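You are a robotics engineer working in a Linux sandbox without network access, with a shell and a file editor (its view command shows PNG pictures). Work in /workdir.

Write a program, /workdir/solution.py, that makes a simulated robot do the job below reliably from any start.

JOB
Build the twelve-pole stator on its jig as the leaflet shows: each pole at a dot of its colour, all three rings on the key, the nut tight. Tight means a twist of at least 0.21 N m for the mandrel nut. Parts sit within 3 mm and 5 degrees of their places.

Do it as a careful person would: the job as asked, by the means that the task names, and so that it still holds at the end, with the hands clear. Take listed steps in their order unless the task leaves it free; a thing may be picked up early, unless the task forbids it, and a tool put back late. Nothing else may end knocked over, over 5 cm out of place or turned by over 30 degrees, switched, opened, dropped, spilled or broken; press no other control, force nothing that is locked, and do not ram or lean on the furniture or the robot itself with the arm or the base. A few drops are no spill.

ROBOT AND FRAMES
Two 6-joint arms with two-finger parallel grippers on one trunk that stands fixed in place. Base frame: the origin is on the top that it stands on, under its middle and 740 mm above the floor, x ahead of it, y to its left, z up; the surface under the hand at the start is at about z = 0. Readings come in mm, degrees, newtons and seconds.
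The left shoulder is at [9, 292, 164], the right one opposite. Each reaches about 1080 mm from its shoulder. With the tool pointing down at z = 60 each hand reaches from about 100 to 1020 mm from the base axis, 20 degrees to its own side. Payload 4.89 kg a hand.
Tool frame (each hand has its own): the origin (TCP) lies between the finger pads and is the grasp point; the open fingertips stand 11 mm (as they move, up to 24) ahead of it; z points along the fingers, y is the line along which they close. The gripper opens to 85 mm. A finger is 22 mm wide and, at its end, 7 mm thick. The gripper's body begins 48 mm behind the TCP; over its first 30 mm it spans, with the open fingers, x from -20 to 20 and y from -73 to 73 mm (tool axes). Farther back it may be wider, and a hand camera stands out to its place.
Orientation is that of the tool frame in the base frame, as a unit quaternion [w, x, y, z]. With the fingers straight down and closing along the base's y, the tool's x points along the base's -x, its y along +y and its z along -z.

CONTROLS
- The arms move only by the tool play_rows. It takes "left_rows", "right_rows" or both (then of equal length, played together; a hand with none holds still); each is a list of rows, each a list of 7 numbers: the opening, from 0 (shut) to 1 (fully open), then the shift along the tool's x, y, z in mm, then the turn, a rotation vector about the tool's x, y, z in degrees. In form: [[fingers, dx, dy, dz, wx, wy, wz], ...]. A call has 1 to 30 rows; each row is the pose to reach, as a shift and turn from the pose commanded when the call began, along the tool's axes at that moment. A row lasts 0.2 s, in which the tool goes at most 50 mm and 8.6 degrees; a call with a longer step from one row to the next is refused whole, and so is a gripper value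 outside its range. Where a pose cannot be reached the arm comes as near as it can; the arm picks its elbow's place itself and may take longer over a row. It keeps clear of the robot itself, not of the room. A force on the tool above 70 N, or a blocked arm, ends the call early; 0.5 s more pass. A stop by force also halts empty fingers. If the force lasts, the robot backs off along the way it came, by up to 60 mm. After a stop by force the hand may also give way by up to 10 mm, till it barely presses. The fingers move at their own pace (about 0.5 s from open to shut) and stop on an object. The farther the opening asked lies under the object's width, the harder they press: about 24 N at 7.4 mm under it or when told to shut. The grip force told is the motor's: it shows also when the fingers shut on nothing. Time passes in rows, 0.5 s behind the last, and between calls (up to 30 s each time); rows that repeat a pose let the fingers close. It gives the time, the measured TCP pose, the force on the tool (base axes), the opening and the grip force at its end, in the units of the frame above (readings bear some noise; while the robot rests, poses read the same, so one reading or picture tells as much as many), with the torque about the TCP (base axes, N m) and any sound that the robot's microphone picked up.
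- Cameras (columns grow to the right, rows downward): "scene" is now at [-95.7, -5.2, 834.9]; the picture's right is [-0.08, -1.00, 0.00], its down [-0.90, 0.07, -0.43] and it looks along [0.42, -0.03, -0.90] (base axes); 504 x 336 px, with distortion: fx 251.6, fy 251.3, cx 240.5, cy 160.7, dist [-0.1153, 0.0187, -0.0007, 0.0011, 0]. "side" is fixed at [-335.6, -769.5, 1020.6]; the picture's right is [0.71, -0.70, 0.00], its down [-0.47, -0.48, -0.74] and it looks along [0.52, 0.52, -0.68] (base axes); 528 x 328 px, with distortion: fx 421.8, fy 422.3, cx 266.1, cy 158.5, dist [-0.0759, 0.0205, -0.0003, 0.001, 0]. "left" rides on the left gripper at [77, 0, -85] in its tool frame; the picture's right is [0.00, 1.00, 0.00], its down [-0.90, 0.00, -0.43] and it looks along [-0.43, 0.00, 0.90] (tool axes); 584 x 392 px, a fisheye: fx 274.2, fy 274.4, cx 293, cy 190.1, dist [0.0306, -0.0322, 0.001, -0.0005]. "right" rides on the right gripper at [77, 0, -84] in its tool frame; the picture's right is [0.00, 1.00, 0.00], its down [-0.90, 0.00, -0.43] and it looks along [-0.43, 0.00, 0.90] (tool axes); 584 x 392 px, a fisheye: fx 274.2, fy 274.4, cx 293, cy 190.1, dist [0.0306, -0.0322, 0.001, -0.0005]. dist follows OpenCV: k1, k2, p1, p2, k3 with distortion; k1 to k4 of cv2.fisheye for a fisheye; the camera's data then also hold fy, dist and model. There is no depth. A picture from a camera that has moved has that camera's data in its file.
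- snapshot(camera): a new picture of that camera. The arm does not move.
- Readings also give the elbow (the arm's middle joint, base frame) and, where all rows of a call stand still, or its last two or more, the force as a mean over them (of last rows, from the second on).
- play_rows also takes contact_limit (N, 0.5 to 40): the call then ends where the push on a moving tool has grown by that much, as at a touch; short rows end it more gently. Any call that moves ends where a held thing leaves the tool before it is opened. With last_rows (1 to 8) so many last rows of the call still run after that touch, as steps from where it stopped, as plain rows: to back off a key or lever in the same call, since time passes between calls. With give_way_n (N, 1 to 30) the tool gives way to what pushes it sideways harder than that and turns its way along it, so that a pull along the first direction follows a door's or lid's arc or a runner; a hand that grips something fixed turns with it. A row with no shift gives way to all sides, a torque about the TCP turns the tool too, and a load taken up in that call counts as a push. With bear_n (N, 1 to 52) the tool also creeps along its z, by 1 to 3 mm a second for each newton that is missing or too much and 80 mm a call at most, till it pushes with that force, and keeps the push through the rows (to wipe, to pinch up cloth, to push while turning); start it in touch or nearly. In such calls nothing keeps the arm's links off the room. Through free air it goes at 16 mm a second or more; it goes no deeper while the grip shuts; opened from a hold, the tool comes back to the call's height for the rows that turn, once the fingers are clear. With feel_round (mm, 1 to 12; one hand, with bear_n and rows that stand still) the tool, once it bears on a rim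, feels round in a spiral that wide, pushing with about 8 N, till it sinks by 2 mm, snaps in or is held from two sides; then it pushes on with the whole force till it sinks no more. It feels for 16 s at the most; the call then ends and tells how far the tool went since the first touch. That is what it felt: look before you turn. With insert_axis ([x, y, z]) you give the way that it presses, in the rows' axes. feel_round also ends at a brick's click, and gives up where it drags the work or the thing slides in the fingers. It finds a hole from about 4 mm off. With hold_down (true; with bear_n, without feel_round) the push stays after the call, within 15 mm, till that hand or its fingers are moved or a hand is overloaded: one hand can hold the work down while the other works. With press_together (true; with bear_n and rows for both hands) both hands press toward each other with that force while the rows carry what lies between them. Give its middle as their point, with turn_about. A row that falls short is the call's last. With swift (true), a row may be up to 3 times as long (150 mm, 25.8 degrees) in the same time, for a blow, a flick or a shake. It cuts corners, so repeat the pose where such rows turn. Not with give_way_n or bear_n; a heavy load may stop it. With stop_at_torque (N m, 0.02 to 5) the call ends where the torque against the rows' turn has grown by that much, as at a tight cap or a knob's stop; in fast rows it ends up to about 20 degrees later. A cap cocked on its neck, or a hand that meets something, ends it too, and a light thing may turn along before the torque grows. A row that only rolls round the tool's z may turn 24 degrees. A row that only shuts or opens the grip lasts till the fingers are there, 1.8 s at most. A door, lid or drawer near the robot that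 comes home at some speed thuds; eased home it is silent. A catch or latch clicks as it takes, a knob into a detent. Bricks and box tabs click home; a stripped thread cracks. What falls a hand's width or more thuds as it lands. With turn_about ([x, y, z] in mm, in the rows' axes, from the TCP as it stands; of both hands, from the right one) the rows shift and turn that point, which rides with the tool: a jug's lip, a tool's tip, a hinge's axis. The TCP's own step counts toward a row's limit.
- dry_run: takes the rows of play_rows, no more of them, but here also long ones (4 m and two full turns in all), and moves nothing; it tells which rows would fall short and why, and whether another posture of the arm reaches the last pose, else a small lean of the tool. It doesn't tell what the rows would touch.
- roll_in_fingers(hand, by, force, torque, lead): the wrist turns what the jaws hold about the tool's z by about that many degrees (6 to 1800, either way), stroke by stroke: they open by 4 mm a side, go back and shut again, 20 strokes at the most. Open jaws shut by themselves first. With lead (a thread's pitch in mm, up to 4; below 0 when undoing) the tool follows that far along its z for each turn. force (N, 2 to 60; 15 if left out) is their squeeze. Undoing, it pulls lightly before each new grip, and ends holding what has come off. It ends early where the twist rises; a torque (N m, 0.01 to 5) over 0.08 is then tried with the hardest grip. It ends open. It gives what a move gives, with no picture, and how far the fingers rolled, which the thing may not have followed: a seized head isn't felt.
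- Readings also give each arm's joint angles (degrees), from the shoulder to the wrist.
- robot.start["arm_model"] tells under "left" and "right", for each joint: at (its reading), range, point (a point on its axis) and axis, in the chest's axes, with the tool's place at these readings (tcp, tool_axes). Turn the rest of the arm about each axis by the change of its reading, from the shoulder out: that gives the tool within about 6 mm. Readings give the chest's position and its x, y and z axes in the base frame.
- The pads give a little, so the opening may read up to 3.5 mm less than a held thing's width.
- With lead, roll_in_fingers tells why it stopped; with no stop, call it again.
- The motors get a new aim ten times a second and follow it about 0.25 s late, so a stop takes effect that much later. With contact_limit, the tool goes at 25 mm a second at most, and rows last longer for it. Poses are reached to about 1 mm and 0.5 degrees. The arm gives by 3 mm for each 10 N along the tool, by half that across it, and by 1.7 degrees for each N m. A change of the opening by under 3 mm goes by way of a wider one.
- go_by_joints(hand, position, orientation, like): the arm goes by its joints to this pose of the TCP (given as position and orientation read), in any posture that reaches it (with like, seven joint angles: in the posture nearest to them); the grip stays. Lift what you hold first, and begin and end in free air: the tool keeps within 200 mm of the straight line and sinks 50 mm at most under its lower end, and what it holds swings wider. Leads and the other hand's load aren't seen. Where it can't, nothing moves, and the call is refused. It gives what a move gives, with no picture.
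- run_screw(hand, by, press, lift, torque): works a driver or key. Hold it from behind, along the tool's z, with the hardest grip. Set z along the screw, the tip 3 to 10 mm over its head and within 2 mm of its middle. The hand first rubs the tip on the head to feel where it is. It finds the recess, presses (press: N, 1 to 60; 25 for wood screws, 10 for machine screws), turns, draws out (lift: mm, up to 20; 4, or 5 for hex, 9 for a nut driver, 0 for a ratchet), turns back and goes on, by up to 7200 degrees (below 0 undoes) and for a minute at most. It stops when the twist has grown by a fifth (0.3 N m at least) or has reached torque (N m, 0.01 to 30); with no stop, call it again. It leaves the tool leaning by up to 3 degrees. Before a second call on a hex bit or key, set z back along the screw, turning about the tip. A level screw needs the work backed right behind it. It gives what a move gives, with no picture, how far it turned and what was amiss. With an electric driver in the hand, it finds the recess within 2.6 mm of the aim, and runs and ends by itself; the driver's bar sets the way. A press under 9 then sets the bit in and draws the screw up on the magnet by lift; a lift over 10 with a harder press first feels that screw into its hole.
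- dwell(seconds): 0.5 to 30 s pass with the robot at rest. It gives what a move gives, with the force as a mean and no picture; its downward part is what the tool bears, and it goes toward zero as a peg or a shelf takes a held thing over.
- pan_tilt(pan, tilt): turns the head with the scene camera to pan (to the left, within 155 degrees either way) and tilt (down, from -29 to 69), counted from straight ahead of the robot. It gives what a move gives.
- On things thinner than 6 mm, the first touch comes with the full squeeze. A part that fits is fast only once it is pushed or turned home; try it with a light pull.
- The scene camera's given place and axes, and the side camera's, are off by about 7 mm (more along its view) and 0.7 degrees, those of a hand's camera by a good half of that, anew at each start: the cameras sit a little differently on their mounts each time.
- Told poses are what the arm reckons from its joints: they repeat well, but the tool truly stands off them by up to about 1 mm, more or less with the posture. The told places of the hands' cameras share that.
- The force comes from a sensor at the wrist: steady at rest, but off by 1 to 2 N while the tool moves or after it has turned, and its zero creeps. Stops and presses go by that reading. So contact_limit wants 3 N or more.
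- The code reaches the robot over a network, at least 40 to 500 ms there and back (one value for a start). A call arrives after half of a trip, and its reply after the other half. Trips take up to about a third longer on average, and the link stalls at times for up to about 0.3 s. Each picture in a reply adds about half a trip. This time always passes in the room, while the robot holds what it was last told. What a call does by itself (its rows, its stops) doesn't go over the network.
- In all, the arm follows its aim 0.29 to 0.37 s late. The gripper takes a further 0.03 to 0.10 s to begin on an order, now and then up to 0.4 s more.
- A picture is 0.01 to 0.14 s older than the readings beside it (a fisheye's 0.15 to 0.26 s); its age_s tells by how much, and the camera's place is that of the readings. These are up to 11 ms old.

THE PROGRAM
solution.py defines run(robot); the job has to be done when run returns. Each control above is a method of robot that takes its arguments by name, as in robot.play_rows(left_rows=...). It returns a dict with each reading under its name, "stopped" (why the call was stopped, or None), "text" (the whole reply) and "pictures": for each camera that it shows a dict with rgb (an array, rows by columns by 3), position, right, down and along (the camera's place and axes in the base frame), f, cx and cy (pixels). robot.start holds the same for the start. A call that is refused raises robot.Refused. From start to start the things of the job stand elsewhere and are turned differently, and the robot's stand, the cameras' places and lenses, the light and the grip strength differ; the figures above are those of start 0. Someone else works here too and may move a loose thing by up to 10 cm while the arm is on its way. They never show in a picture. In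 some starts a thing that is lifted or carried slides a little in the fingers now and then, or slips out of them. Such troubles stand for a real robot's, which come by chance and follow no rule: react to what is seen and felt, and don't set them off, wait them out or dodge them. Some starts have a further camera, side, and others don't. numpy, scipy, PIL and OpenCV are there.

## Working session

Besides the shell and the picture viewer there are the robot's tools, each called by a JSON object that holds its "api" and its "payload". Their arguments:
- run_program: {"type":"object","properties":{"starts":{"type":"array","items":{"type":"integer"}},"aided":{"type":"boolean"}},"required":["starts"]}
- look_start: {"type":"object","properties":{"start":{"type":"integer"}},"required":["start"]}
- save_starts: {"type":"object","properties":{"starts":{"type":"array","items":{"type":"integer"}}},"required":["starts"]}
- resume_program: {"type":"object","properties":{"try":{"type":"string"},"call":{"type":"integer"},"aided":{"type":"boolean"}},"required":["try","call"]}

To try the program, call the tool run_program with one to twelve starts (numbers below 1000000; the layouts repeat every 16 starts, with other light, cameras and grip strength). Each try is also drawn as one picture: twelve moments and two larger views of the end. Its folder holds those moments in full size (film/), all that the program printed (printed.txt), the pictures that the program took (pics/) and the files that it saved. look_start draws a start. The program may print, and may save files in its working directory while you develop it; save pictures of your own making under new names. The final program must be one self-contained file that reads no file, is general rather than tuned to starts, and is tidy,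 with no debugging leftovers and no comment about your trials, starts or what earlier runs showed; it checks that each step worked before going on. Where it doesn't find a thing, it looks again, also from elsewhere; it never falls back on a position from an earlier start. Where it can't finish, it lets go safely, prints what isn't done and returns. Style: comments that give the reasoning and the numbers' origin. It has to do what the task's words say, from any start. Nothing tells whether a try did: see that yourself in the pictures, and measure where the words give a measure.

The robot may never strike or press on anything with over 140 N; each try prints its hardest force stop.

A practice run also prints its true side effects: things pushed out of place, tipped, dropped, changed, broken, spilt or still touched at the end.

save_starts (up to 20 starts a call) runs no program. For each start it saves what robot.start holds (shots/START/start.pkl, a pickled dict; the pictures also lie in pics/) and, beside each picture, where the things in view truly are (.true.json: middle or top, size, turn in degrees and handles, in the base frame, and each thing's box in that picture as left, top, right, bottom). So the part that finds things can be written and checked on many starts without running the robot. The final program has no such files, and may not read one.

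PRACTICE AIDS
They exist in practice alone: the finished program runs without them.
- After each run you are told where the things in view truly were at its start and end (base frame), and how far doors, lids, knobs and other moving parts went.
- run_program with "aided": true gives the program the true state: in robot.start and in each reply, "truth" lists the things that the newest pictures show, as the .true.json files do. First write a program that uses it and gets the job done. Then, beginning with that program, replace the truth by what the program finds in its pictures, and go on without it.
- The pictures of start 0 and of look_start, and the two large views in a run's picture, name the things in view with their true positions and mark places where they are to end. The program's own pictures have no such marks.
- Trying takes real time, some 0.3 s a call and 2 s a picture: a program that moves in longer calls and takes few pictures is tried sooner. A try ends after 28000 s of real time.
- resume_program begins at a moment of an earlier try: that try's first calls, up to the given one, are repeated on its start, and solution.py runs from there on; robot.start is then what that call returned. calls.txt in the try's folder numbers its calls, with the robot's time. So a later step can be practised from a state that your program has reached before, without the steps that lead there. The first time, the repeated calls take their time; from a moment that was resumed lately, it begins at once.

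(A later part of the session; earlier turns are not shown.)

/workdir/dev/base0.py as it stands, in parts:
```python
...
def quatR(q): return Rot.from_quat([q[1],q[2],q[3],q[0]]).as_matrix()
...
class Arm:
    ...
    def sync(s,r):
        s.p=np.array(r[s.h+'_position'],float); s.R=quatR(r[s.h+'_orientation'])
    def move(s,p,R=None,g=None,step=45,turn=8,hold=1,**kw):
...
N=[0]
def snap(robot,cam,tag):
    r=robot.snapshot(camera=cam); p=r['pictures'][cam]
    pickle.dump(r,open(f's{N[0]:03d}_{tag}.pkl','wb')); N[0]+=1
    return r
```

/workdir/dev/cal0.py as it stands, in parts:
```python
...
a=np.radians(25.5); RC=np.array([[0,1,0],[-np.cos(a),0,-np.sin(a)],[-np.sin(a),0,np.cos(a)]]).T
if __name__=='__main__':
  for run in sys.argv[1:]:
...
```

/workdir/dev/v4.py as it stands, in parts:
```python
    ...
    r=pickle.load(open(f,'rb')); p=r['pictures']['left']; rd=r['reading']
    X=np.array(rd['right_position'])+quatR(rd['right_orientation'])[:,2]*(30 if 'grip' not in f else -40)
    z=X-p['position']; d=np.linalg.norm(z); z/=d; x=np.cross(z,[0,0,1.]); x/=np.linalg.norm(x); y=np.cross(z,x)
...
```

View /workdir/pics/a.png

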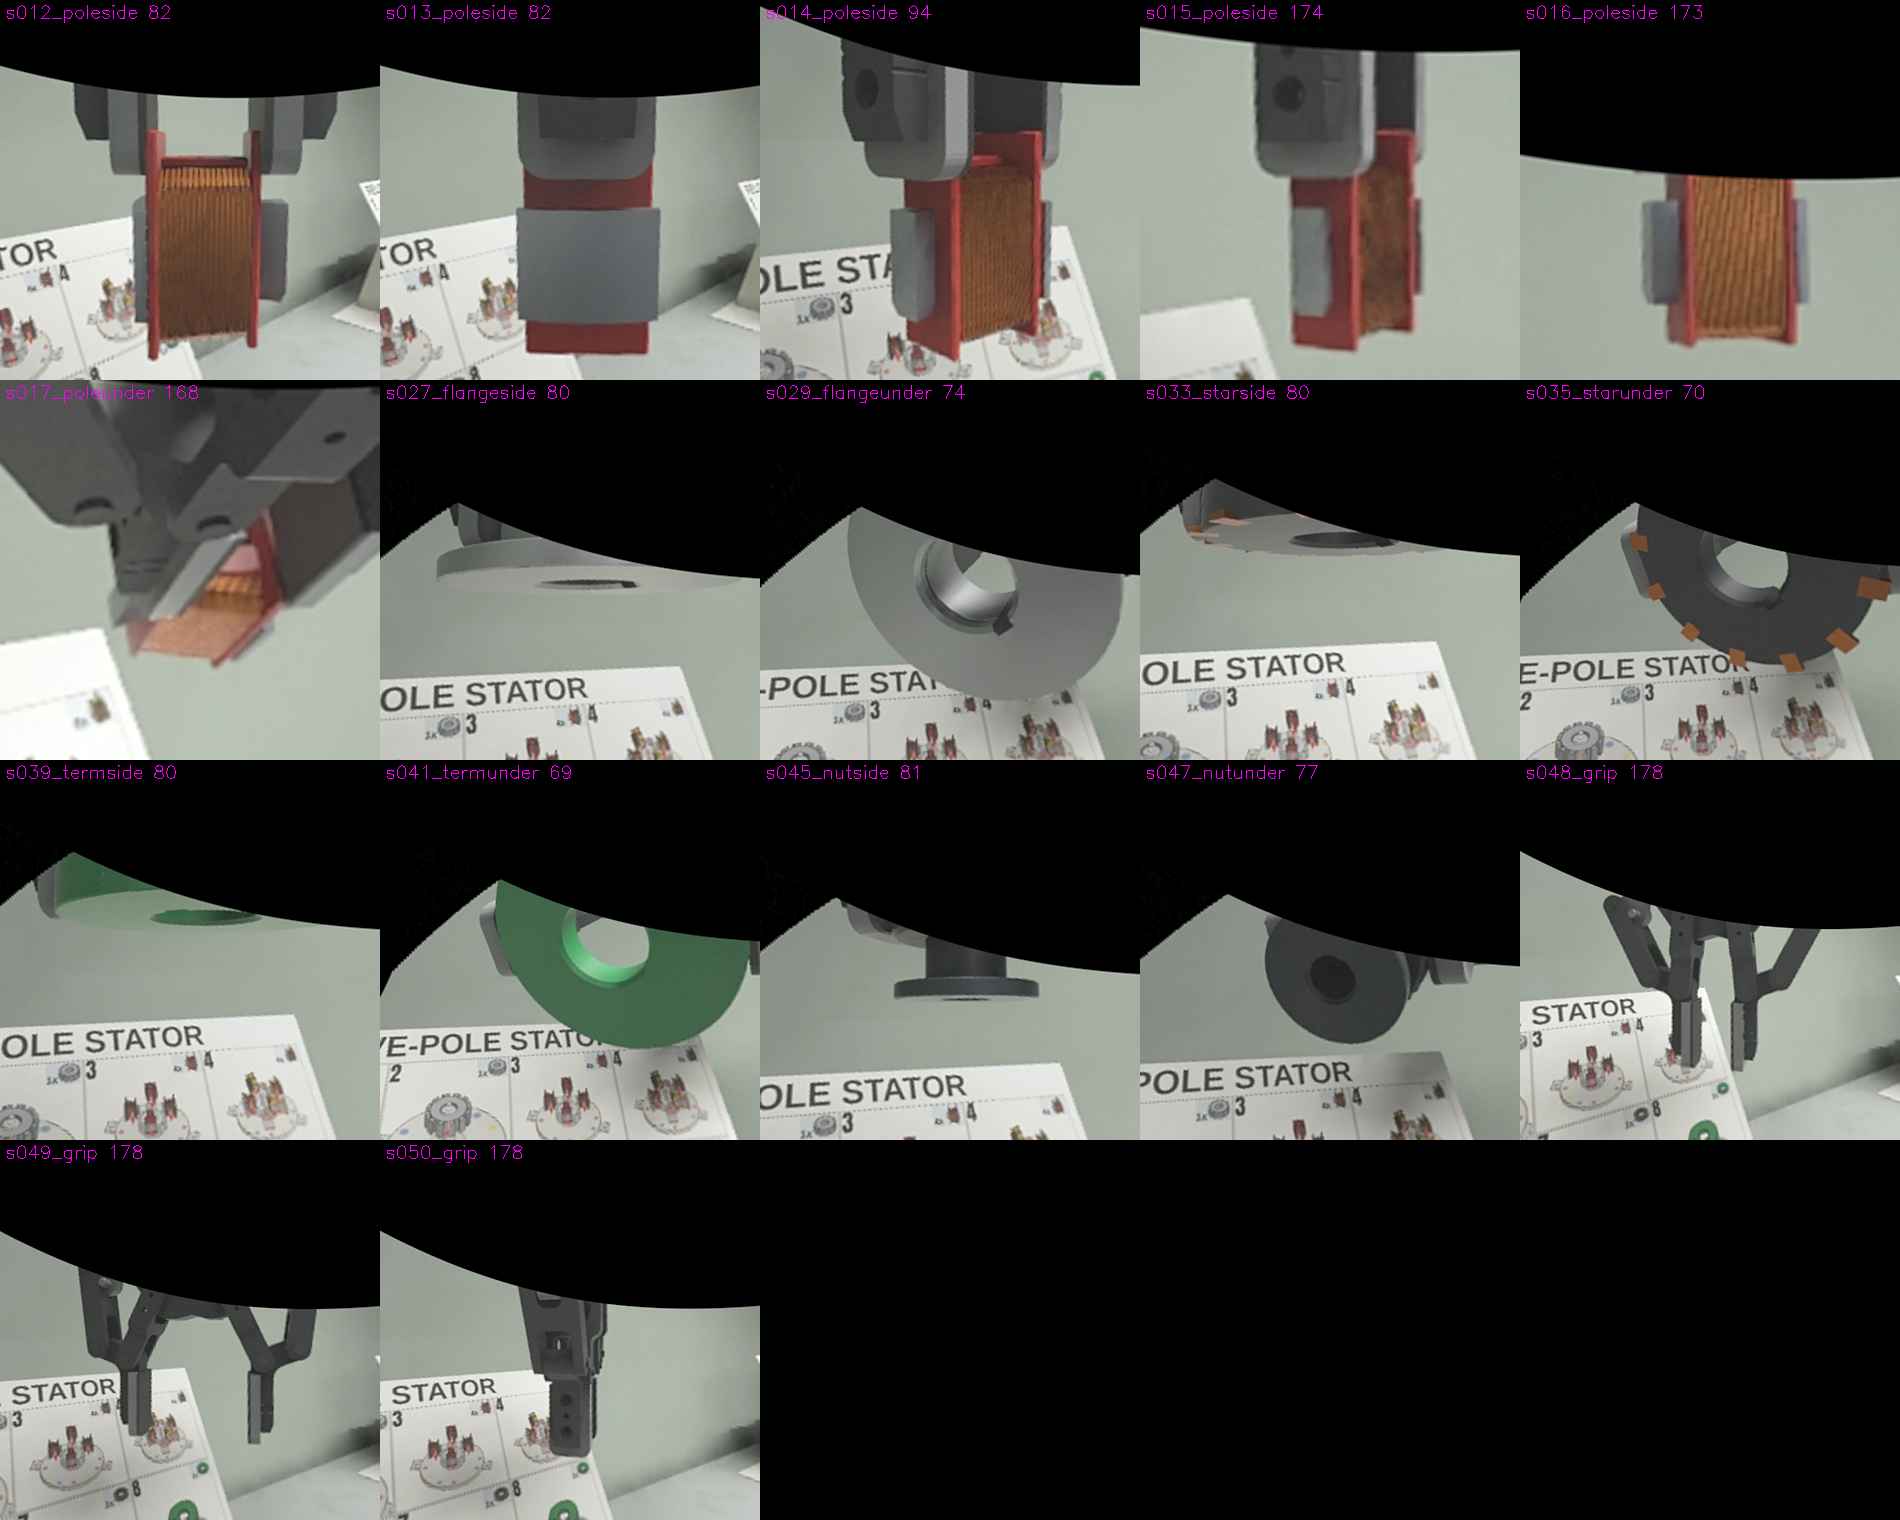

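```bash
cd /workdir/dev; mkdir -p src; cat > src/a_head.py <<'E'
"""Builds the twelve-pole stator on its jig.

The leaflet's order is: hub, four red, four yellow and four blue poles, locking
flange, star ring, terminal ring, nut.

The fits leave about a millimetre of play, less than the cameras and arms are off
by. So each hand camera is first calibrated on the jig's twelve dots, every part is
located by fitting its model to the pictures, and a held part is lined up in a
picture that shows both it and the dots. Each step is checked by touch and by sight.

Units are mm, degrees and N. A pose is a 4 x 4 matrix in the base frame.
"""
import itertools

import cv2
import numpy as np
from scipy import ndimage
from scipy.optimize import least_squares
from scipy.spatial.distance import cdist
from scipy.spatial.transform import Rotation


# ---------------------------------------------------------------- poses

def shift(x=0.0, y=0.0, z=0.0):
    pose = np.eye(4)
    pose[:3, 3] = x, y, z
    return pose


def turn(x=0.0, y=0.0, z=0.0):
    """The pose turned by the rotation vector (x, y, z)."""
    pose = np.eye(4)
    pose[:3, :3] = cv2.Rodrigues(np.radians([float(x), float(y), float(z)]))[0]
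    return pose


def frame(x_axis, y_axis, z_axis, origin):
    pose = np.eye(4)
    pose[:3] = np.column_stack([x_axis, y_axis, z_axis, origin])
    return pose


def inverse(pose):
    return np.linalg.inv(pose)


def carry(pose, points):
    """Points given in the pose's frame, in the outer frame."""
    return np.asarray(points, float) @ pose[:3, :3].T + pose[:3, 3]


def rotation_vector(pose):
    return Rotation.from_matrix(pose[:3, :3]).as_rotvec(degrees=True)


def nudge(step):
    """The pose for six numbers: a shift and a rotation vector."""
    return shift(*step[:3]) @ turn(*step[3:])


def difference(a, b):
    """The six numbers that take pose a to pose b, in a's axes."""
    relative = inverse(a) @ b
    return np.concatenate([relative[:3, 3], rotation_vector(relative)])


def apart(a, b):
    """Distance and angle between two poses."""
    step = difference(a, b)
    return length(step[:3]), length(step[3:])


def length(vector):
    return float(np.linalg.norm(vector))


def unit(vector):
    return np.asarray(vector, float) / length(vector)


def heading(pose):
    return np.degrees(np.arctan2(pose[1, 0], pose[0, 0]))


def tilt(pose):
    return np.degrees(np.arccos(np.clip(pose[2, 2], -1, 1)))


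def wrap(angle):
    return (angle + 180.0) % 360.0 - 180.0


def polar(radius, angle):
    angle = np.radians(angle)
    return np.stack([radius * np.cos(angle), radius * np.sin(angle)], -1)


def at_height(points, z):
    return np.concatenate([points, np.full(points.shape[:-1] + (1,), float(z))], -1)


E
cat > src/b_shapes.py <<'E'
# ---------------------------------------------------------------- models of the parts
# All sizes were measured in calibrated close-up pictures. A part's origin is the
# middle of its underside. The x axis points to a ring's keyway and to a pole's shoe.

PLASTIC, COPPER, STEEL = 1, 2, 3


class Shape:
    """A part as a stack of slabs along one axis, which makes it easy to draw from
    back to front. Faces that look alike share a tone; the tones' colours are left
    open, since they change with the light."""

    def __init__(self, axis, height):
        self.axis, self.height = axis, height
        self.middle = np.array([0.0, 0.0, height / 2])
        self.corners, self.faces, self.tones = [], [], 1

    def _outline(self, outline, level):
        points = np.roll(at_height(np.asarray(outline, float), level), self.axis + 1, axis=1)
        self.corners.extend(points)
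        return np.arange(len(self.corners) - len(points), len(self.corners))

    def _walls(self, low, high, span, material, shades):
        for i, shade in zip(range(len(low)), itertools.cycle(shades)):
            j = (i + 1) % len(low)
            loop = np.array([low[i], low[j], high[j], high[i]])
            self.faces.append(([loop], span, False, self.tones + shade, material))
        self.tones += max(shades) + 1

    def slab(self, start, end, outline, material, end_outline=None, hole=None, shades=(0,)):
        """Outlines run anticlockwise. The walls take the given shades in turn."""
        span = (start, end)
        low = [self._outline(outline, start)]
        high = [self._outline(outline if end_outline is None else end_outline, end)]
        self._walls(low[0], high[0], span, material, shades)
        if hole is not None:
            low.append(self._outline(hole[::-1], start))
            high.append(self._outline(hole[::-1], end))
            self._walls(low[1], high[1], span, material, (0,))
        self.faces.append(([loop[::-1] for loop in low], span, True, self.tones, material))
        self.faces.append((high, span, True, self.tones, material))
        self.tones += 1

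    def finish(self):
        self.corners = np.array(self.corners)
        self.loops, *columns = zip(*self.faces)
        self.span, self.is_cap, tone, material = map(np.array, columns)
        self.tone, self.material = np.append(0, tone), np.append(0, material)  # 0: background
        rims = [self.corners[loops[0]] for loops in self.loops]
        self.centres = np.array([rim.mean(0) for rim in rims])
        self.normals = np.array([unit(np.cross(rim, np.roll(rim, -1, 0)).sum(0)) for rim in rims])
        self.radius = np.linalg.norm(self.corners - self.middle, axis=1).max()
        return self

    def draw(self, in_camera, focal, size):
        """A pinhole picture that holds each pixel's face number, counted from 1."""
        eye = inverse(in_camera)[:3, 3]
        seen = carry(in_camera, self.corners)
        pixels = np.round((seen[:, :2] / seen[:, 2:] * focal + (size - 1) / 2) * 16).astype(np.int32)
        sight = eye - self.centres
        facing = (sight * self.normals).sum(1) > 0
        slab_gap = np.maximum(self.span[:, 0] - eye[self.axis], eye[self.axis] - self.span[:, 1])
        side_gap = np.linalg.norm(np.delete(sight, self.axis, 1), axis=1)
        picture = np.zeros((size, size), np.uint16)
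        for face in np.lexsort((-side_gap, self.is_cap, -slab_gap)):
            if facing[face]:
                cv2.fillPoly(picture, [pixels[loop] for loop in self.loops[face]], int(face) + 1, shift=4)
        return picture


def circle(radius, corners=48):
    return polar(radius, np.arange(corners) * 360.0 / corners)


def oblong(half_width, low, high):
    return np.array([[-half_width, low], [half_width, low], [half_width, high], [-half_width, high]])


def mirrored(right_half):
    right_half = np.array(right_half, float)
    return np.vstack([right_half, right_half[::-1] * [-1, 1]])


def keyed_bore(radius=11.3, half_width=2.4, depth=13.7):
    start = np.degrees(np.arcsin(half_width / radius))
    return np.vstack([polar(radius, np.linspace(start, 360 - start, 28)), [[depth, -half_width], [depth, half_width]]])


E
cat > shapes_par.py <<'E'
from sol import *
POLE_P=dict(hw=10.4,th=1.5,yi=6.7,yo=11.0,H=42.,ci=6.0,co=9.8,cz0=1.0,cz1=35.,rib=2.3,ribz=36.,s0=6.,s1=26.,sy=12.5,sx0=12.5,sx1=14.,dx=15.5,dn=2.2,dt=3.5,cr=4.,tap=4.,tapw=1.3)
def pole_shape(hw,th,yi,yo,H,ci,co,cz0,cz1,rib,ribz,s0,s1,sy,sx0,sx1,dx,dn,dt,cr,tap,tapw):
    s=Shape(0,H)
    def dove(h): return mirrored([[h-tapw,s0],[h,s0+tap],[h,s1]])
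    def coil(h): return mirrored([[h-cr,cz0],[h-.3*cr,cz0+.3*cr],[h,cz0+cr],[h,cz1-cr],[h-.3*cr,cz1-.3*cr],[h-cr,cz1]])
    s.slab(-dx,-hw,dove(dt),STEEL,dove(dn),shades=(0,0,1))
    s.slab(-hw,-hw+th,oblong(yi,0,H),PLASTIC,shades=(0,1))
    s.slab(-hw+th,hw-th,coil(ci),COPPER,coil(co),shades=(1,0,0,0,1,1))
    s.slab(-hw+th,hw-th,oblong(rib,cz1,ribz),PLASTIC)
    s.slab(hw-th,hw,oblong(yo,0,H),PLASTIC,shades=(0,1))
    s.slab(hw,sx0,oblong(sy,s0,s1),STEEL,shades=(0,1))
    s.slab(sx0,sx1,oblong(sy,s0,s1),STEEL,oblong(sy/3,s0,s1),shades=(0,1))
    return s.finish()
HUB_P=dict(H=20.,rc=23.,ro=29.,m0=2.3,m1=3.,b0=4.,b1=5.3,zl=16.,rb=11.3,kw=2.4,kd=13.7)
def hub_shape(H,rc,ro,m0,m1,b0,b1,zl,rb,kw,kd):
    s=Shape(2,H)
    def out(m,b):
        x=np.sqrt(ro*ro-m*m); e=polar(ro,-15)
        one=np.array([e,[x,-m],[rc,-b],[rc,b],[x,m]])
        return np.vstack([carry(turn(z=15+30*k),at_height(one,0))[:,:2] for k in range(12)])
    s.slab(0,zl,out(m0,b0),STEEL,hole=keyed_bore(rb,kw,kd),shades=(0,1,2,3,0))
    s.slab(zl,H,out(m0,b0),STEEL,out(m1,b1),hole=keyed_bore(rb,kw,kd),shades=(0,1,2,3,0))
    return s.finish()
FL_P=dict(H=17.,h=4.,ro=28.5,ri=17.,rb=11.3,kw=2.4,kd=13.7)
def flange_shape(H,h,ro,ri,rb,kw,kd):
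    s=Shape(2,H); s.slab(0,h,circle(ro),STEEL,hole=keyed_bore(rb,kw,kd)); s.slab(h,H,circle(ri),STEEL,hole=keyed_bore(rb,kw,kd)); return s.finish()
ST_P=dict(H=9.,ro=27.,c0=21.5,c1=25.,t=29.3,tw=2.,rb=11.3,kw=2.4,kd=13.7)
def star_shape(H,ro,c0,c1,t,tw,rb,kw,kd):
    s=Shape(2,H)
    for k in range(12): s.slab(0,.8,carry(turn(z=15+30*k),at_height(oblong(tw,ro-1,t),0))[:,:2],COPPER)
    s.slab(0,H,circle(ro),PLASTIC,hole=keyed_bore(rb,kw,kd)); s.slab(H,H+.2,circle(c1),COPPER,hole=circle(c0)); return s.finish()
TE_P=dict(H=8.,ro=28.5,pr=23.,pa=34.,r=4.,ph=11.,rb=11.3,kw=2.4,kd=13.7)
def term_shape(H,ro,pr,pa,r,ph,rb,kw,kd):
    s=Shape(2,H); s.slab(0,H,circle(ro),PLASTIC,hole=keyed_bore(rb,kw,kd))
    for a in (-pa,0,pa): s.slab(H,ph,circle(r,16)+polar(pr,a),PLASTIC)
    return s.finish()
NUT_P=dict(H=24.,z1=3.,z2=13.,r1=14.,r2=8.,r3=15.,rb=4.)
def nut_shape(H,z1,z2,r1,r2,r3,rb):
    s=Shape(2,H); s.slab(0,z1,circle(r1,32),PLASTIC); s.slab(z1,z2,circle(r2,24),PLASTIC,hole=circle(rb,16)); s.slab(z2,H,circle(r3,32),PLASTIC,hole=circle(rb,16)); return s.finish()
JIG_P=dict(rc=22.,zc=16.,rm=11.,zm=68.,zt=71.,rt=9.,rs=4.,zs=85.,kd=13.3,kw=2.,kz=66.)
def jig_shape(rc,zc,rm,zm,zt,rt,rs,zs,kd,kw,kz):
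    s=Shape(2,95); s.slab(10,zc,circle(rc),STEEL); s.slab(zc,kz,keyed_bore(rm,kw,kd),STEEL,shades=[0]*27+[1]*3); s.tones-=3; s.slab(kz,zm,circle(rm),STEEL); s.tones+=1; s.slab(zm,zt,circle(rm),STEEL,circle(rt)); s.slab(zt,zs,circle(rs),STEEL); return s.finish()
E
cat > src/c_view.py <<'E'
# ---------------------------------------------------------------- pictures

# A hand camera's nominal place on the tool: it looks 25.5 degrees inward.
NOMINAL_MOUNT = shift(77.0, 0.0, -85.0) @ turn(y=-25.5) @ turn(z=90.0)


def fingertip(opening):
    """How far the fingertips stand ahead of the TCP. They swing on 57 mm links,
    from 11 mm when open to 24 mm when shut."""
    return 24.4 - 57.0 + np.sqrt(57.0 ** 2 - (opening / 2 - 5.0) ** 2)


def gripper_boxes(opening):
    """Boxes (low corner, high corner) in the tool frame that enclose the gripper:
    pad, bracket, knuckle and links of each finger, then the palm."""
    y, z = opening / 2, fingertip(opening)
    finger = np.array([[[-11, y, z - 38], [11, y + 7, z]],
                       [[-8, y + 7, z - 38], [8, y + 13.5, z - 6]],
                       [[-14, y, z - 58], [14, y + 37, z - 38]],
                       [[-20, min(y, 20), -75], [20, max(y + 37, 64), z - 50]]], float)
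    other = np.sort(finger * [1, -1, 1], axis=1)
    return np.concatenate([finger, other, [[[-38, -42, -140], [38, 42, -60]]]])


class View:
    """A picture with the pose of its camera and, for a hand camera, of its gripper."""

    def __init__(self, picture, camera, tool=None, opening=None):
        self.rgb = np.asarray(picture["rgb"], np.float32)
        self.camera, self.tool, self.opening = camera, tool, opening
        self.focal = np.array([picture["f"], picture.get("fy", picture["f"])])
        self.centre = np.array([picture["cx"], picture["cy"]])
        self.fisheye = picture.get("model") == "fisheye"
        self.dist = np.append(picture.get("dist", []), np.zeros(5))

    def project(self, points):
        """Pixels of points in the base frame; far outside the picture where unseen."""
        x, y, z = np.moveaxis(carry(inverse(self.camera), points), -1, 0)
        k = self.dist
        off_axis = np.arctan2(np.hypot(x, y), z)
        if self.fisheye:
            t = off_axis ** 2
            scale = off_axis * (1 + t * (k[0] + t * (k[1] + t * (k[2] + t * k[3])))) / (np.hypot(x, y) + 1e-9)
            u, v = x * scale, y * scale
        else:
            x, y = x / np.maximum(z, 1.0), y / np.maximum(z, 1.0)
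            t = x * x + y * y
            scale = 1 + t * (k[0] + t * (k[1] + t * k[4]))
            u = x * scale + 2 * k[2] * x * y + k[3] * (t + 2 * x * x)
            v = y * scale + 2 * k[3] * x * y + k[2] * (t + 2 * y * y)
        pixels = np.stack([u, v], -1) * self.focal + self.centre
        # The fisheye's image circle ends at 60 degrees.
        return np.where(off_axis[..., None] < np.radians(58), pixels, -1000.0)

    def sample(self, points):
        """Colours at a grid of points, and which of them lie in the picture."""
        pixels = self.project(points).astype(np.float32)
        inside = ((pixels > 1) & (pixels < np.array(self.rgb.shape[1::-1]) - 2)).all(-1)
        return cv2.remap(self.rgb, pixels, None, cv2.INTER_CUBIC, borderMode=cv2.BORDER_REPLICATE), inside

    def gripper_depth(self, points):
        """Where the line of sight to each point meets the gripper, as a share of
        the way to the point; infinite where it doesn't."""
        depth = np.full(points.shape[:-1], np.inf, np.float32)
        if self.tool is not None:
            eye = carry(inverse(self.tool), self.camera[:3, 3])
            steps = np.moveaxis(1 / (carry(inverse(self.tool), points) - eye + 1e-9), -1, 0).astype(np.float32)
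            for box in (gripper_boxes(self.opening)[:-1] - eye).astype(np.float32):
                cuts = [(low * step, high * step) for low, high, step in zip(*box, steps)]
                enter = np.max([np.minimum(*cut) for cut in cuts], 0)
                leave = np.min([np.maximum(*cut) for cut in cuts], 0)
                depth = np.where((enter < leave) & (enter > 0), np.minimum(depth, enter), depth)
        return depth


class Patch:
    """The surroundings of one point in a view, as a small pinhole picture."""

    def __init__(self, view, point, size, pitch):
        """size is in pixels, pitch in mm per pixel at the point."""
        eye = view.camera[:3, 3]
        along = unit(point - eye)
        right = unit(np.cross(view.camera[:3, 1], along))
        # The odd roll keeps upright edges off the pixel grid, so that rounding averages out.
        self.camera = frame(right, np.cross(along, right), along, eye) @ turn(z=17)
        self.size, self.distance = size, length(point - eye)
        self.focal = self.distance / pitch
        steps = (np.arange(size) - (size - 1) / 2) / self.focal
        self.rays = at_height(np.stack(np.meshgrid(steps, steps), -1), 1)
        points = carry(self.camera, self.rays)
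        self.rgb, self.inside = view.sample(points)
        self.gripper = view.gripper_depth(points)


# ---------------------------------------------------------------- fitting a model to pictures

CELL = 10  # pixels a side within which a face has one colour
FINE = 4   # the model is drawn this much finer than the picture


def cells(picture):
    """Cuts a picture into cells: (cell, pixel, channel)."""
    n = len(picture) // CELL
    return picture.reshape(n, CELL, n, CELL, -1).swapaxes(1, 2).reshape(n * n, CELL * CELL, -1)


def grow(mask, pixels):
    return cv2.dilate(mask.astype(np.uint8), np.ones((2 * pixels + 1,) * 2, np.uint8)) > 0


def compare(shape, pose, patch, blur):
    """How well the shape's edges explain a patch, and the way to a better pose.

    In each cell the colours of the faces are fitted by least squares, so that only
    the edges' places count and not light, shadow or gloss. Cells that stay badly
    explained (clutter, the coil's texture) weigh little.
    Returns each cell's gain (the log ratio of its unexplained variance without and
    with the edges) and the normal equations for a step of the pose about its middle.
    """
    in_camera = inverse(patch.camera) @ pose
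    n = patch.size
    faces = shape.draw(in_camera, patch.focal * FINE, n * FINE)
    pixel = np.arange(n * n).reshape(n, n).repeat(FINE, 0).repeat(FINE, 1)
    cover = np.bincount((pixel * shape.tones + shape.tone[faces]).ravel(), minlength=n * n * shape.tones)
    cover = cv2.GaussianBlur(cover.reshape(n, n, -1).astype(np.float32) / FINE ** 2, (0, 0), blur)

    face = faces[FINE // 2::FINE, FINE // 2::FINE].astype(int) - 1
    normals = shape.normals @ in_camera[:3, :3].T
    offsets = (normals * carry(in_camera, shape.centres)).sum(1)
    middle = carry(in_camera, shape.middle)
    depth = offsets[face] / np.minimum((normals[face] * patch.rays).sum(-1), -1e-3)
    far = middle[2] + shape.radius
    depth = np.where(face < 0, far, np.clip(depth, middle[2] - shape.radius, far)).astype(np.float32)
    in_gripper = np.isfinite(patch.gripper)
    gripper_outline = grow(in_gripper, 2) & grow(~in_gripper, 2) & (face < 0)
    usable = patch.inside & ~gripper_outline & ~grow((face >= 0) & (patch.gripper < depth - 3), 2)
    depth = cv2.erode(depth, np.ones((5, 5), np.uint8))  # an edge moves with the nearer face

    slope_y, slope_x = np.gradient(cover, axis=(0, 1))
    edge = cells((np.abs(slope_x) + np.abs(slope_y)).sum(-1) * usable).sum((1, 2))
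    active = (edge > 0.8 * CELL) & (cells(usable).mean((1, 2)) > 0.4)
    if not active.any():
        return np.zeros(0), np.zeros((6, 6)), np.zeros(6)
    mask = cells(usable)[active].astype(np.float32)
    count = mask.sum(1, keepdims=True)

    def centred(picture):
        values = cells(picture.astype(np.float32))[active]
        return (values - (values * mask).sum(1, keepdims=True) / count) * mask

    def explain(basis, values):
        across = basis.swapaxes(1, 2)
        weights = np.linalg.solve(across @ basis + 0.1 * np.eye(basis.shape[2], dtype=np.float32), across @ values)
        return weights, values - basis @ weights

    def variance(rest):
        return 2.0 + (rest ** 2).sum((1, 2)) / (3 * count.ravel())  # 2.0: the least grain

    seen, ramps = centred(patch.rgb), centred(patch.rays[..., :2] * patch.focal / CELL)
    basis = np.concatenate([cells(cover)[active] * mask, ramps], 2)
    colours, rest = explain(basis, seen)
    gain = np.log(variance(explain(ramps, seen)[1]) / variance(rest))

    rays, depth = cells(patch.rays)[active], cells(depth)[active]
    axes = in_camera[:3, :3].T
    arm = (rays * depth - middle)[..., None, :]
    motion = np.concatenate([np.broadcast_to(axes, arm.shape[:2] + (3, 3)), np.radians(np.cross(axes, arm))], 2)
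    flow = (motion[..., :2] - rays[..., None, :2] * motion[..., 2:]) * (patch.focal / depth)[..., None]
    slopes = np.stack([cells(s)[active] * mask @ colours[:, :-2] for s in (slope_x, slope_y)], -1)
    change = -(slopes @ flow.swapaxes(2, 3).astype(np.float32))
    change = explain(basis, change.reshape(len(basis), -1, 18))[1].reshape(len(basis), -1, 6)
    # Neighbouring pixels and the three colours share their errors: 30 count as one.
    weighted = (change / (30 * variance(rest))[:, None, None]).reshape(-1, 6)
    return gain, weighted.T @ change.reshape(-1, 6), weighted.T @ rest.ravel()


def patch_round(shape, pose, view, coarseness=1.0):
    middle = carry(pose, shape.middle)
    pitch = coarseness * length(middle - view.camera[:3, 3]) / view.focal[0]
    size = CELL * int(np.ceil((2.1 * shape.radius / pitch + 8) / CELL))
    patch = Patch(view, middle, size, pitch)
    patch.rgb = cv2.GaussianBlur(patch.rgb, (0, 0), 0.6)
    return patch


FREE = np.array([20.0, 20.0, 20.0, 20.0, 20.0, 20.0])


def fit(shape, pose, views, leeway=FREE, expected=None, stages=(2.0, 1.0)):
    """Refines a pose on several views, from coarse pixels to fine ones.

    leeway holds how far the pose may differ from the expected one (standard
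    deviations along and about the part's axes).
    Returns the pose and its score: the mean gain of the cells with edges.
    """
    to_middle = shift(*shape.middle)
    expected = pose if expected is None else expected
    stiffness = np.diag(np.asarray(leeway, float) ** -2)
    for coarseness in stages:
        patches = [patch_round(shape, pose, view, coarseness) for view in views]
        for _ in range(10):
            gains, hessians, slopes = zip(*(compare(shape, pose, patch, 0.7 + 0.3 / coarseness) for patch in patches))
            pull = stiffness @ difference(pose @ to_middle, expected @ to_middle)
            step = np.linalg.solve(sum(hessians) + stiffness, sum(slopes) + pull)
            pose = pose @ to_middle @ nudge(step) @ inverse(to_middle)
            if length(step[:3]) < 0.03 * coarseness and length(step[3:]) < 0.1 * coarseness:
                break
    gains = np.concatenate(gains)
    return pose, float(gains.sum() / (len(gains) + 3))


E
cat > mk.sh <<'E'
#!/bin/sh
cd /workdir/dev; cat src/*.py > sol.py
E
chmod +x mk.sh; ./mk.sh
cat > dbg.py <<'E'
from sol import *
import pickle,glob,time,sys,os
np.set_printoptions(precision=2,suppress=True,linewidth=170)
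def overlay(shape,pose,view,px=400,text='',r=1.15):
    m=carry(pose,shape.middle); p=Patch(view,m,px,2*r*shape.radius/px)
    f=shape.tone[shape.draw(inverse(p.camera)@pose,p.focal,px)]
    e=(f!=np.roll(f,1,0))|(f!=np.roll(f,1,1))
    im=(255*(np.clip(p.rgb,0,255)/255)**.7); im[e]=im[e]*.4+np.array([0,255,255])*.6
    g=np.isfinite(p.gripper); im[(g!=np.roll(g,1,0))|(g!=np.roll(g,1,1))]=(255,0,255)
    im=im.astype(np.uint8); cv2.putText(im,text,(3,14),0,.45,(255,255,255),3); cv2.putText(im,text,(3,14),0,.45,(160,0,0),1); return im
def tile(o,out='a',cols=4):
    o=list(o)
    while len(o)%cols: o.append(o[0]*0)
    cv2.imwrite(f'/workdir/pics/{out}.png',np.vstack([np.hstack(o[i:i+cols]) for i in range(0,len(o),cols)])[...,::-1])
E
cat > meas.py <<'E'
from dbg import *
from shapes_par import *
from base0 import quatR
CAL={h:pickle.load(open(f'cal_003_start0_{h}.pkl','rb'))[0] for h in('left','right')}
def load(run,n):
    r=pickle.load(open(glob.glob(f'../runs/{run:03d}_start0/s{n:03d}*')[0],'rb')); (h,p),=r['pictures'].items()
    c=frame(p['right'],p['down'],p['along'],p['position']); tool=c@inverse(NOMINAL_MOUNT); x=CAL[h]
    tool=shift(*(np.array([275,-30,10])-x[:3]))@tool
    cam=tool@shift(*(x[5:8]+[77,0,-85]))@turn(*x[8:])@turn(y=-25.5)@turn(z=90)
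    v=View(p,cam,tool,r['reading'][h+'_width'] if 'reading' in r else 85); v.rd=r.get('reading'); return v
def P(x,y,z,a): return shift(x,y,z)@turn(z=a)
def held(v,xy,yaw,z,obj):
    T=np.eye(4); T[:3,:3]=quatR(v.rd['right_orientation']); T[:3,3]=v.rd['right_position']
    return T@inverse(P(*xy,z,yaw)@turn(y=180))@obj
def sets(k):
    L=load
    if k=='pole':
        o=P(298,-254,4,178); S=[([L(2,11),L(2,12),L(2,13)],P(266,154,4,-82)),([L(2,14),L(2,15),L(2,16)],shift(283,92,21)@turn(z=84)@turn(y=56)@shift(z=-21)),([L(4,9),L(4,10)],o)]
        for n in (12,13,14): v=L(4,n); S.append(([v],held(v,(298,-254),88,62,o)))
        return pole_shape,POLE_P,S,['H','hw']
    if k=='hub': return hub_shape,HUB_P,[([L(2,8),L(2,9),L(2,10),L(4,0)],P(316,361,0,-37))],['H']
    if k=='flange': return flange_shape,FL_P,[([L(2,17),L(2,18),L(2,19)],P(419,-71,0,-34))],[]
    if k=='star': return star_shape,ST_P,[([L(2,20),L(2,21),L(2,22)],P(428,-178,0,-14))],[]
    if k=='term': return term_shape,TE_P,[([L(2,23),L(2,24),L(4,36)],P(492,-301,0,258))],[]
    if k=='nut': return nut_shape,NUT_P,[([L(2,25),L(2,26),L(4,42)],P(375.5,-399.4,0,0))],[]
    if k=='jig': return jig_shape,JIG_P,[([L(2,4),L(2,5),L(2,6),L(2,7),L(3,20)],P(275,-30,0,180))],[]
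if __name__=='__main__':
  o=[]
  for k in sys.argv[1:]:
    mk,par,S,fixed=sets(k); par=dict(par)
    lw=FREE if k!='jig' else [1,1,.01,.01,.01,.01]
    for it in range(5):
        sh=mk(**par); t=time.time(); R=[fit(sh,p,V,lw,stages=(3,2,1) if it==0 else (1,)) for V,p in S]; S=[(V,r[0]) for (V,_),r in zip(S,R)]; t=time.time()-t
        if it==4: break
        PP=[(p,patch_round(sh,p,v)) for V,p in S for v in V]
        def cost(q): s=mk(**q); return sum(compare(s,p,pa,1.0)[0].sum() for p,pa in PP)
        for n in par:
            if n in fixed: continue
            st=[.6,.3,.2,.15][it]*(2 if k in('jig','nut') and it==0 else 1); ds=np.arange(-2,3)*st; c=[cost({**par,n:par[n]+d}) for d in ds]
            a=np.polyfit(ds,c,2); par[n]+=float(np.clip(-a[1]/2/a[0],-2*st,2*st) if a[0]<0 and it else ds[np.argmax(c)])
    print(k,{a:round(b,2) for a,b in par.items()},'t',round(t,2))
    for (V,p),r in zip(S,R):
        print('  ',p[:3,3],heading(p).round(1),tilt(p).round(1),round(r[1],2)); o+=[overlay(sh,p,v,370) for v in V]
  tile(o,sys.argv[1],5)
E
export OMP_NUM_THREADS=1 OPENBLAS_NUM_THREADS=1; (time python3 meas.py pole nut) & python3 meas.py hub flange star term jig; wait
```

```text
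hub {'H': 20.0, 'rc': 23.18, 'ro': 28.94, 'm0': 2.31, 'm1': 2.93, 'b0': 3.74, 'b1': 4.69, 'zl': 18.5, 'rb': 11.09, 'kw': 2.31, 'kd': 12.44} t 0.1
   [315.88 361.45   0.02] -37.6 0.3 1.87
flange {'H': 17.0, 'h': 3.85, 'ro': 28.37, 'ri': 16.83, 'rb': 10.45, 'kw': 2.89, 'kd': 12.37} t 0.15
   [419.15 -70.76  -0.63] -35.6 0.8 1.74
star {'H': 8.97, 'ro': 27.01, 'c0': 21.06, 'c1': 24.06, 't': 29.17, 'tw': 2.05, 'rb': 11.2, 'kw': 3.1, 'kd': 12.52} t 0.12
   [ 427.94 -177.67   -0.74] -13.7 0.7 1.99
term {'H': 8.17, 'ro': 28.58, 'pr': 23.07, 'pa': 34.28, 'r': 4.44, 'ph': 11.71, 'rb': 10.87, 'kw': 2.2, 'kd': 12.38} t 0.1
   [ 491.56 -300.89   -0.13] -102.7 0.4 1.25
jig {'rc': 22.65, 'zc': 17.95, 'rm': 10.17, 'zm': 70.37, 'zt': 70.69, 'rt': 8.81, 'rs': 2.07, 'zs': 84.97, 'kd': 11.1, 'kw': 1.84, 'kz': 68.99} t 0.24
   [274.68 -29.89  -0.01] 180.0 0.1 1.44
pole {'hw': 10.4, 'th': 1.89, 'yi': 6.7, 'yo': 11.45, 'H': 42.0, 'ci': 5.65, 'co': 10.17, 'cz0': 0.89, 'cz1': 34.89, 'rib': 2.84, 'ribz': 35.94, 's0': 6.86, 's1': 26.42, 'sy': 12.55, 'sx0': 12.61, 'sx1': 14.23, 'dx': 16.14, 'dn': 1.94, 'dt': 3.51, 'cr': 4.23, 'tap': 3.29, 'tapw': 1.74} t 0.96
   [265.72 154.33   4.72] -82.3 0.3 1.52
   [281.25  75.2    8.2 ] 84.4 56.7 1.88
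   [ 298.55 -254.66    3.76] 178.0 2.9 0.79
   [405.33  -5.4  304.14] 46.8 3.1 1.31
   [404.66  -6.23 303.67] 133.6 5.9 1.26
   [431.65  13.39 303.94] -69.9 2.0 1.11
nut {'H': 24.24, 'z1': 3.46, 'z2': 15.25, 'r1': 13.69, 'r2': 10.5, 'r3': 15.11, 'rb': 4.44} t 0.04
   [ 374.53 -399.03   -2.89] -48.4 2.5 1.36
real	1m25.596s
user	1m15.525s
sys	0m9.252s
```

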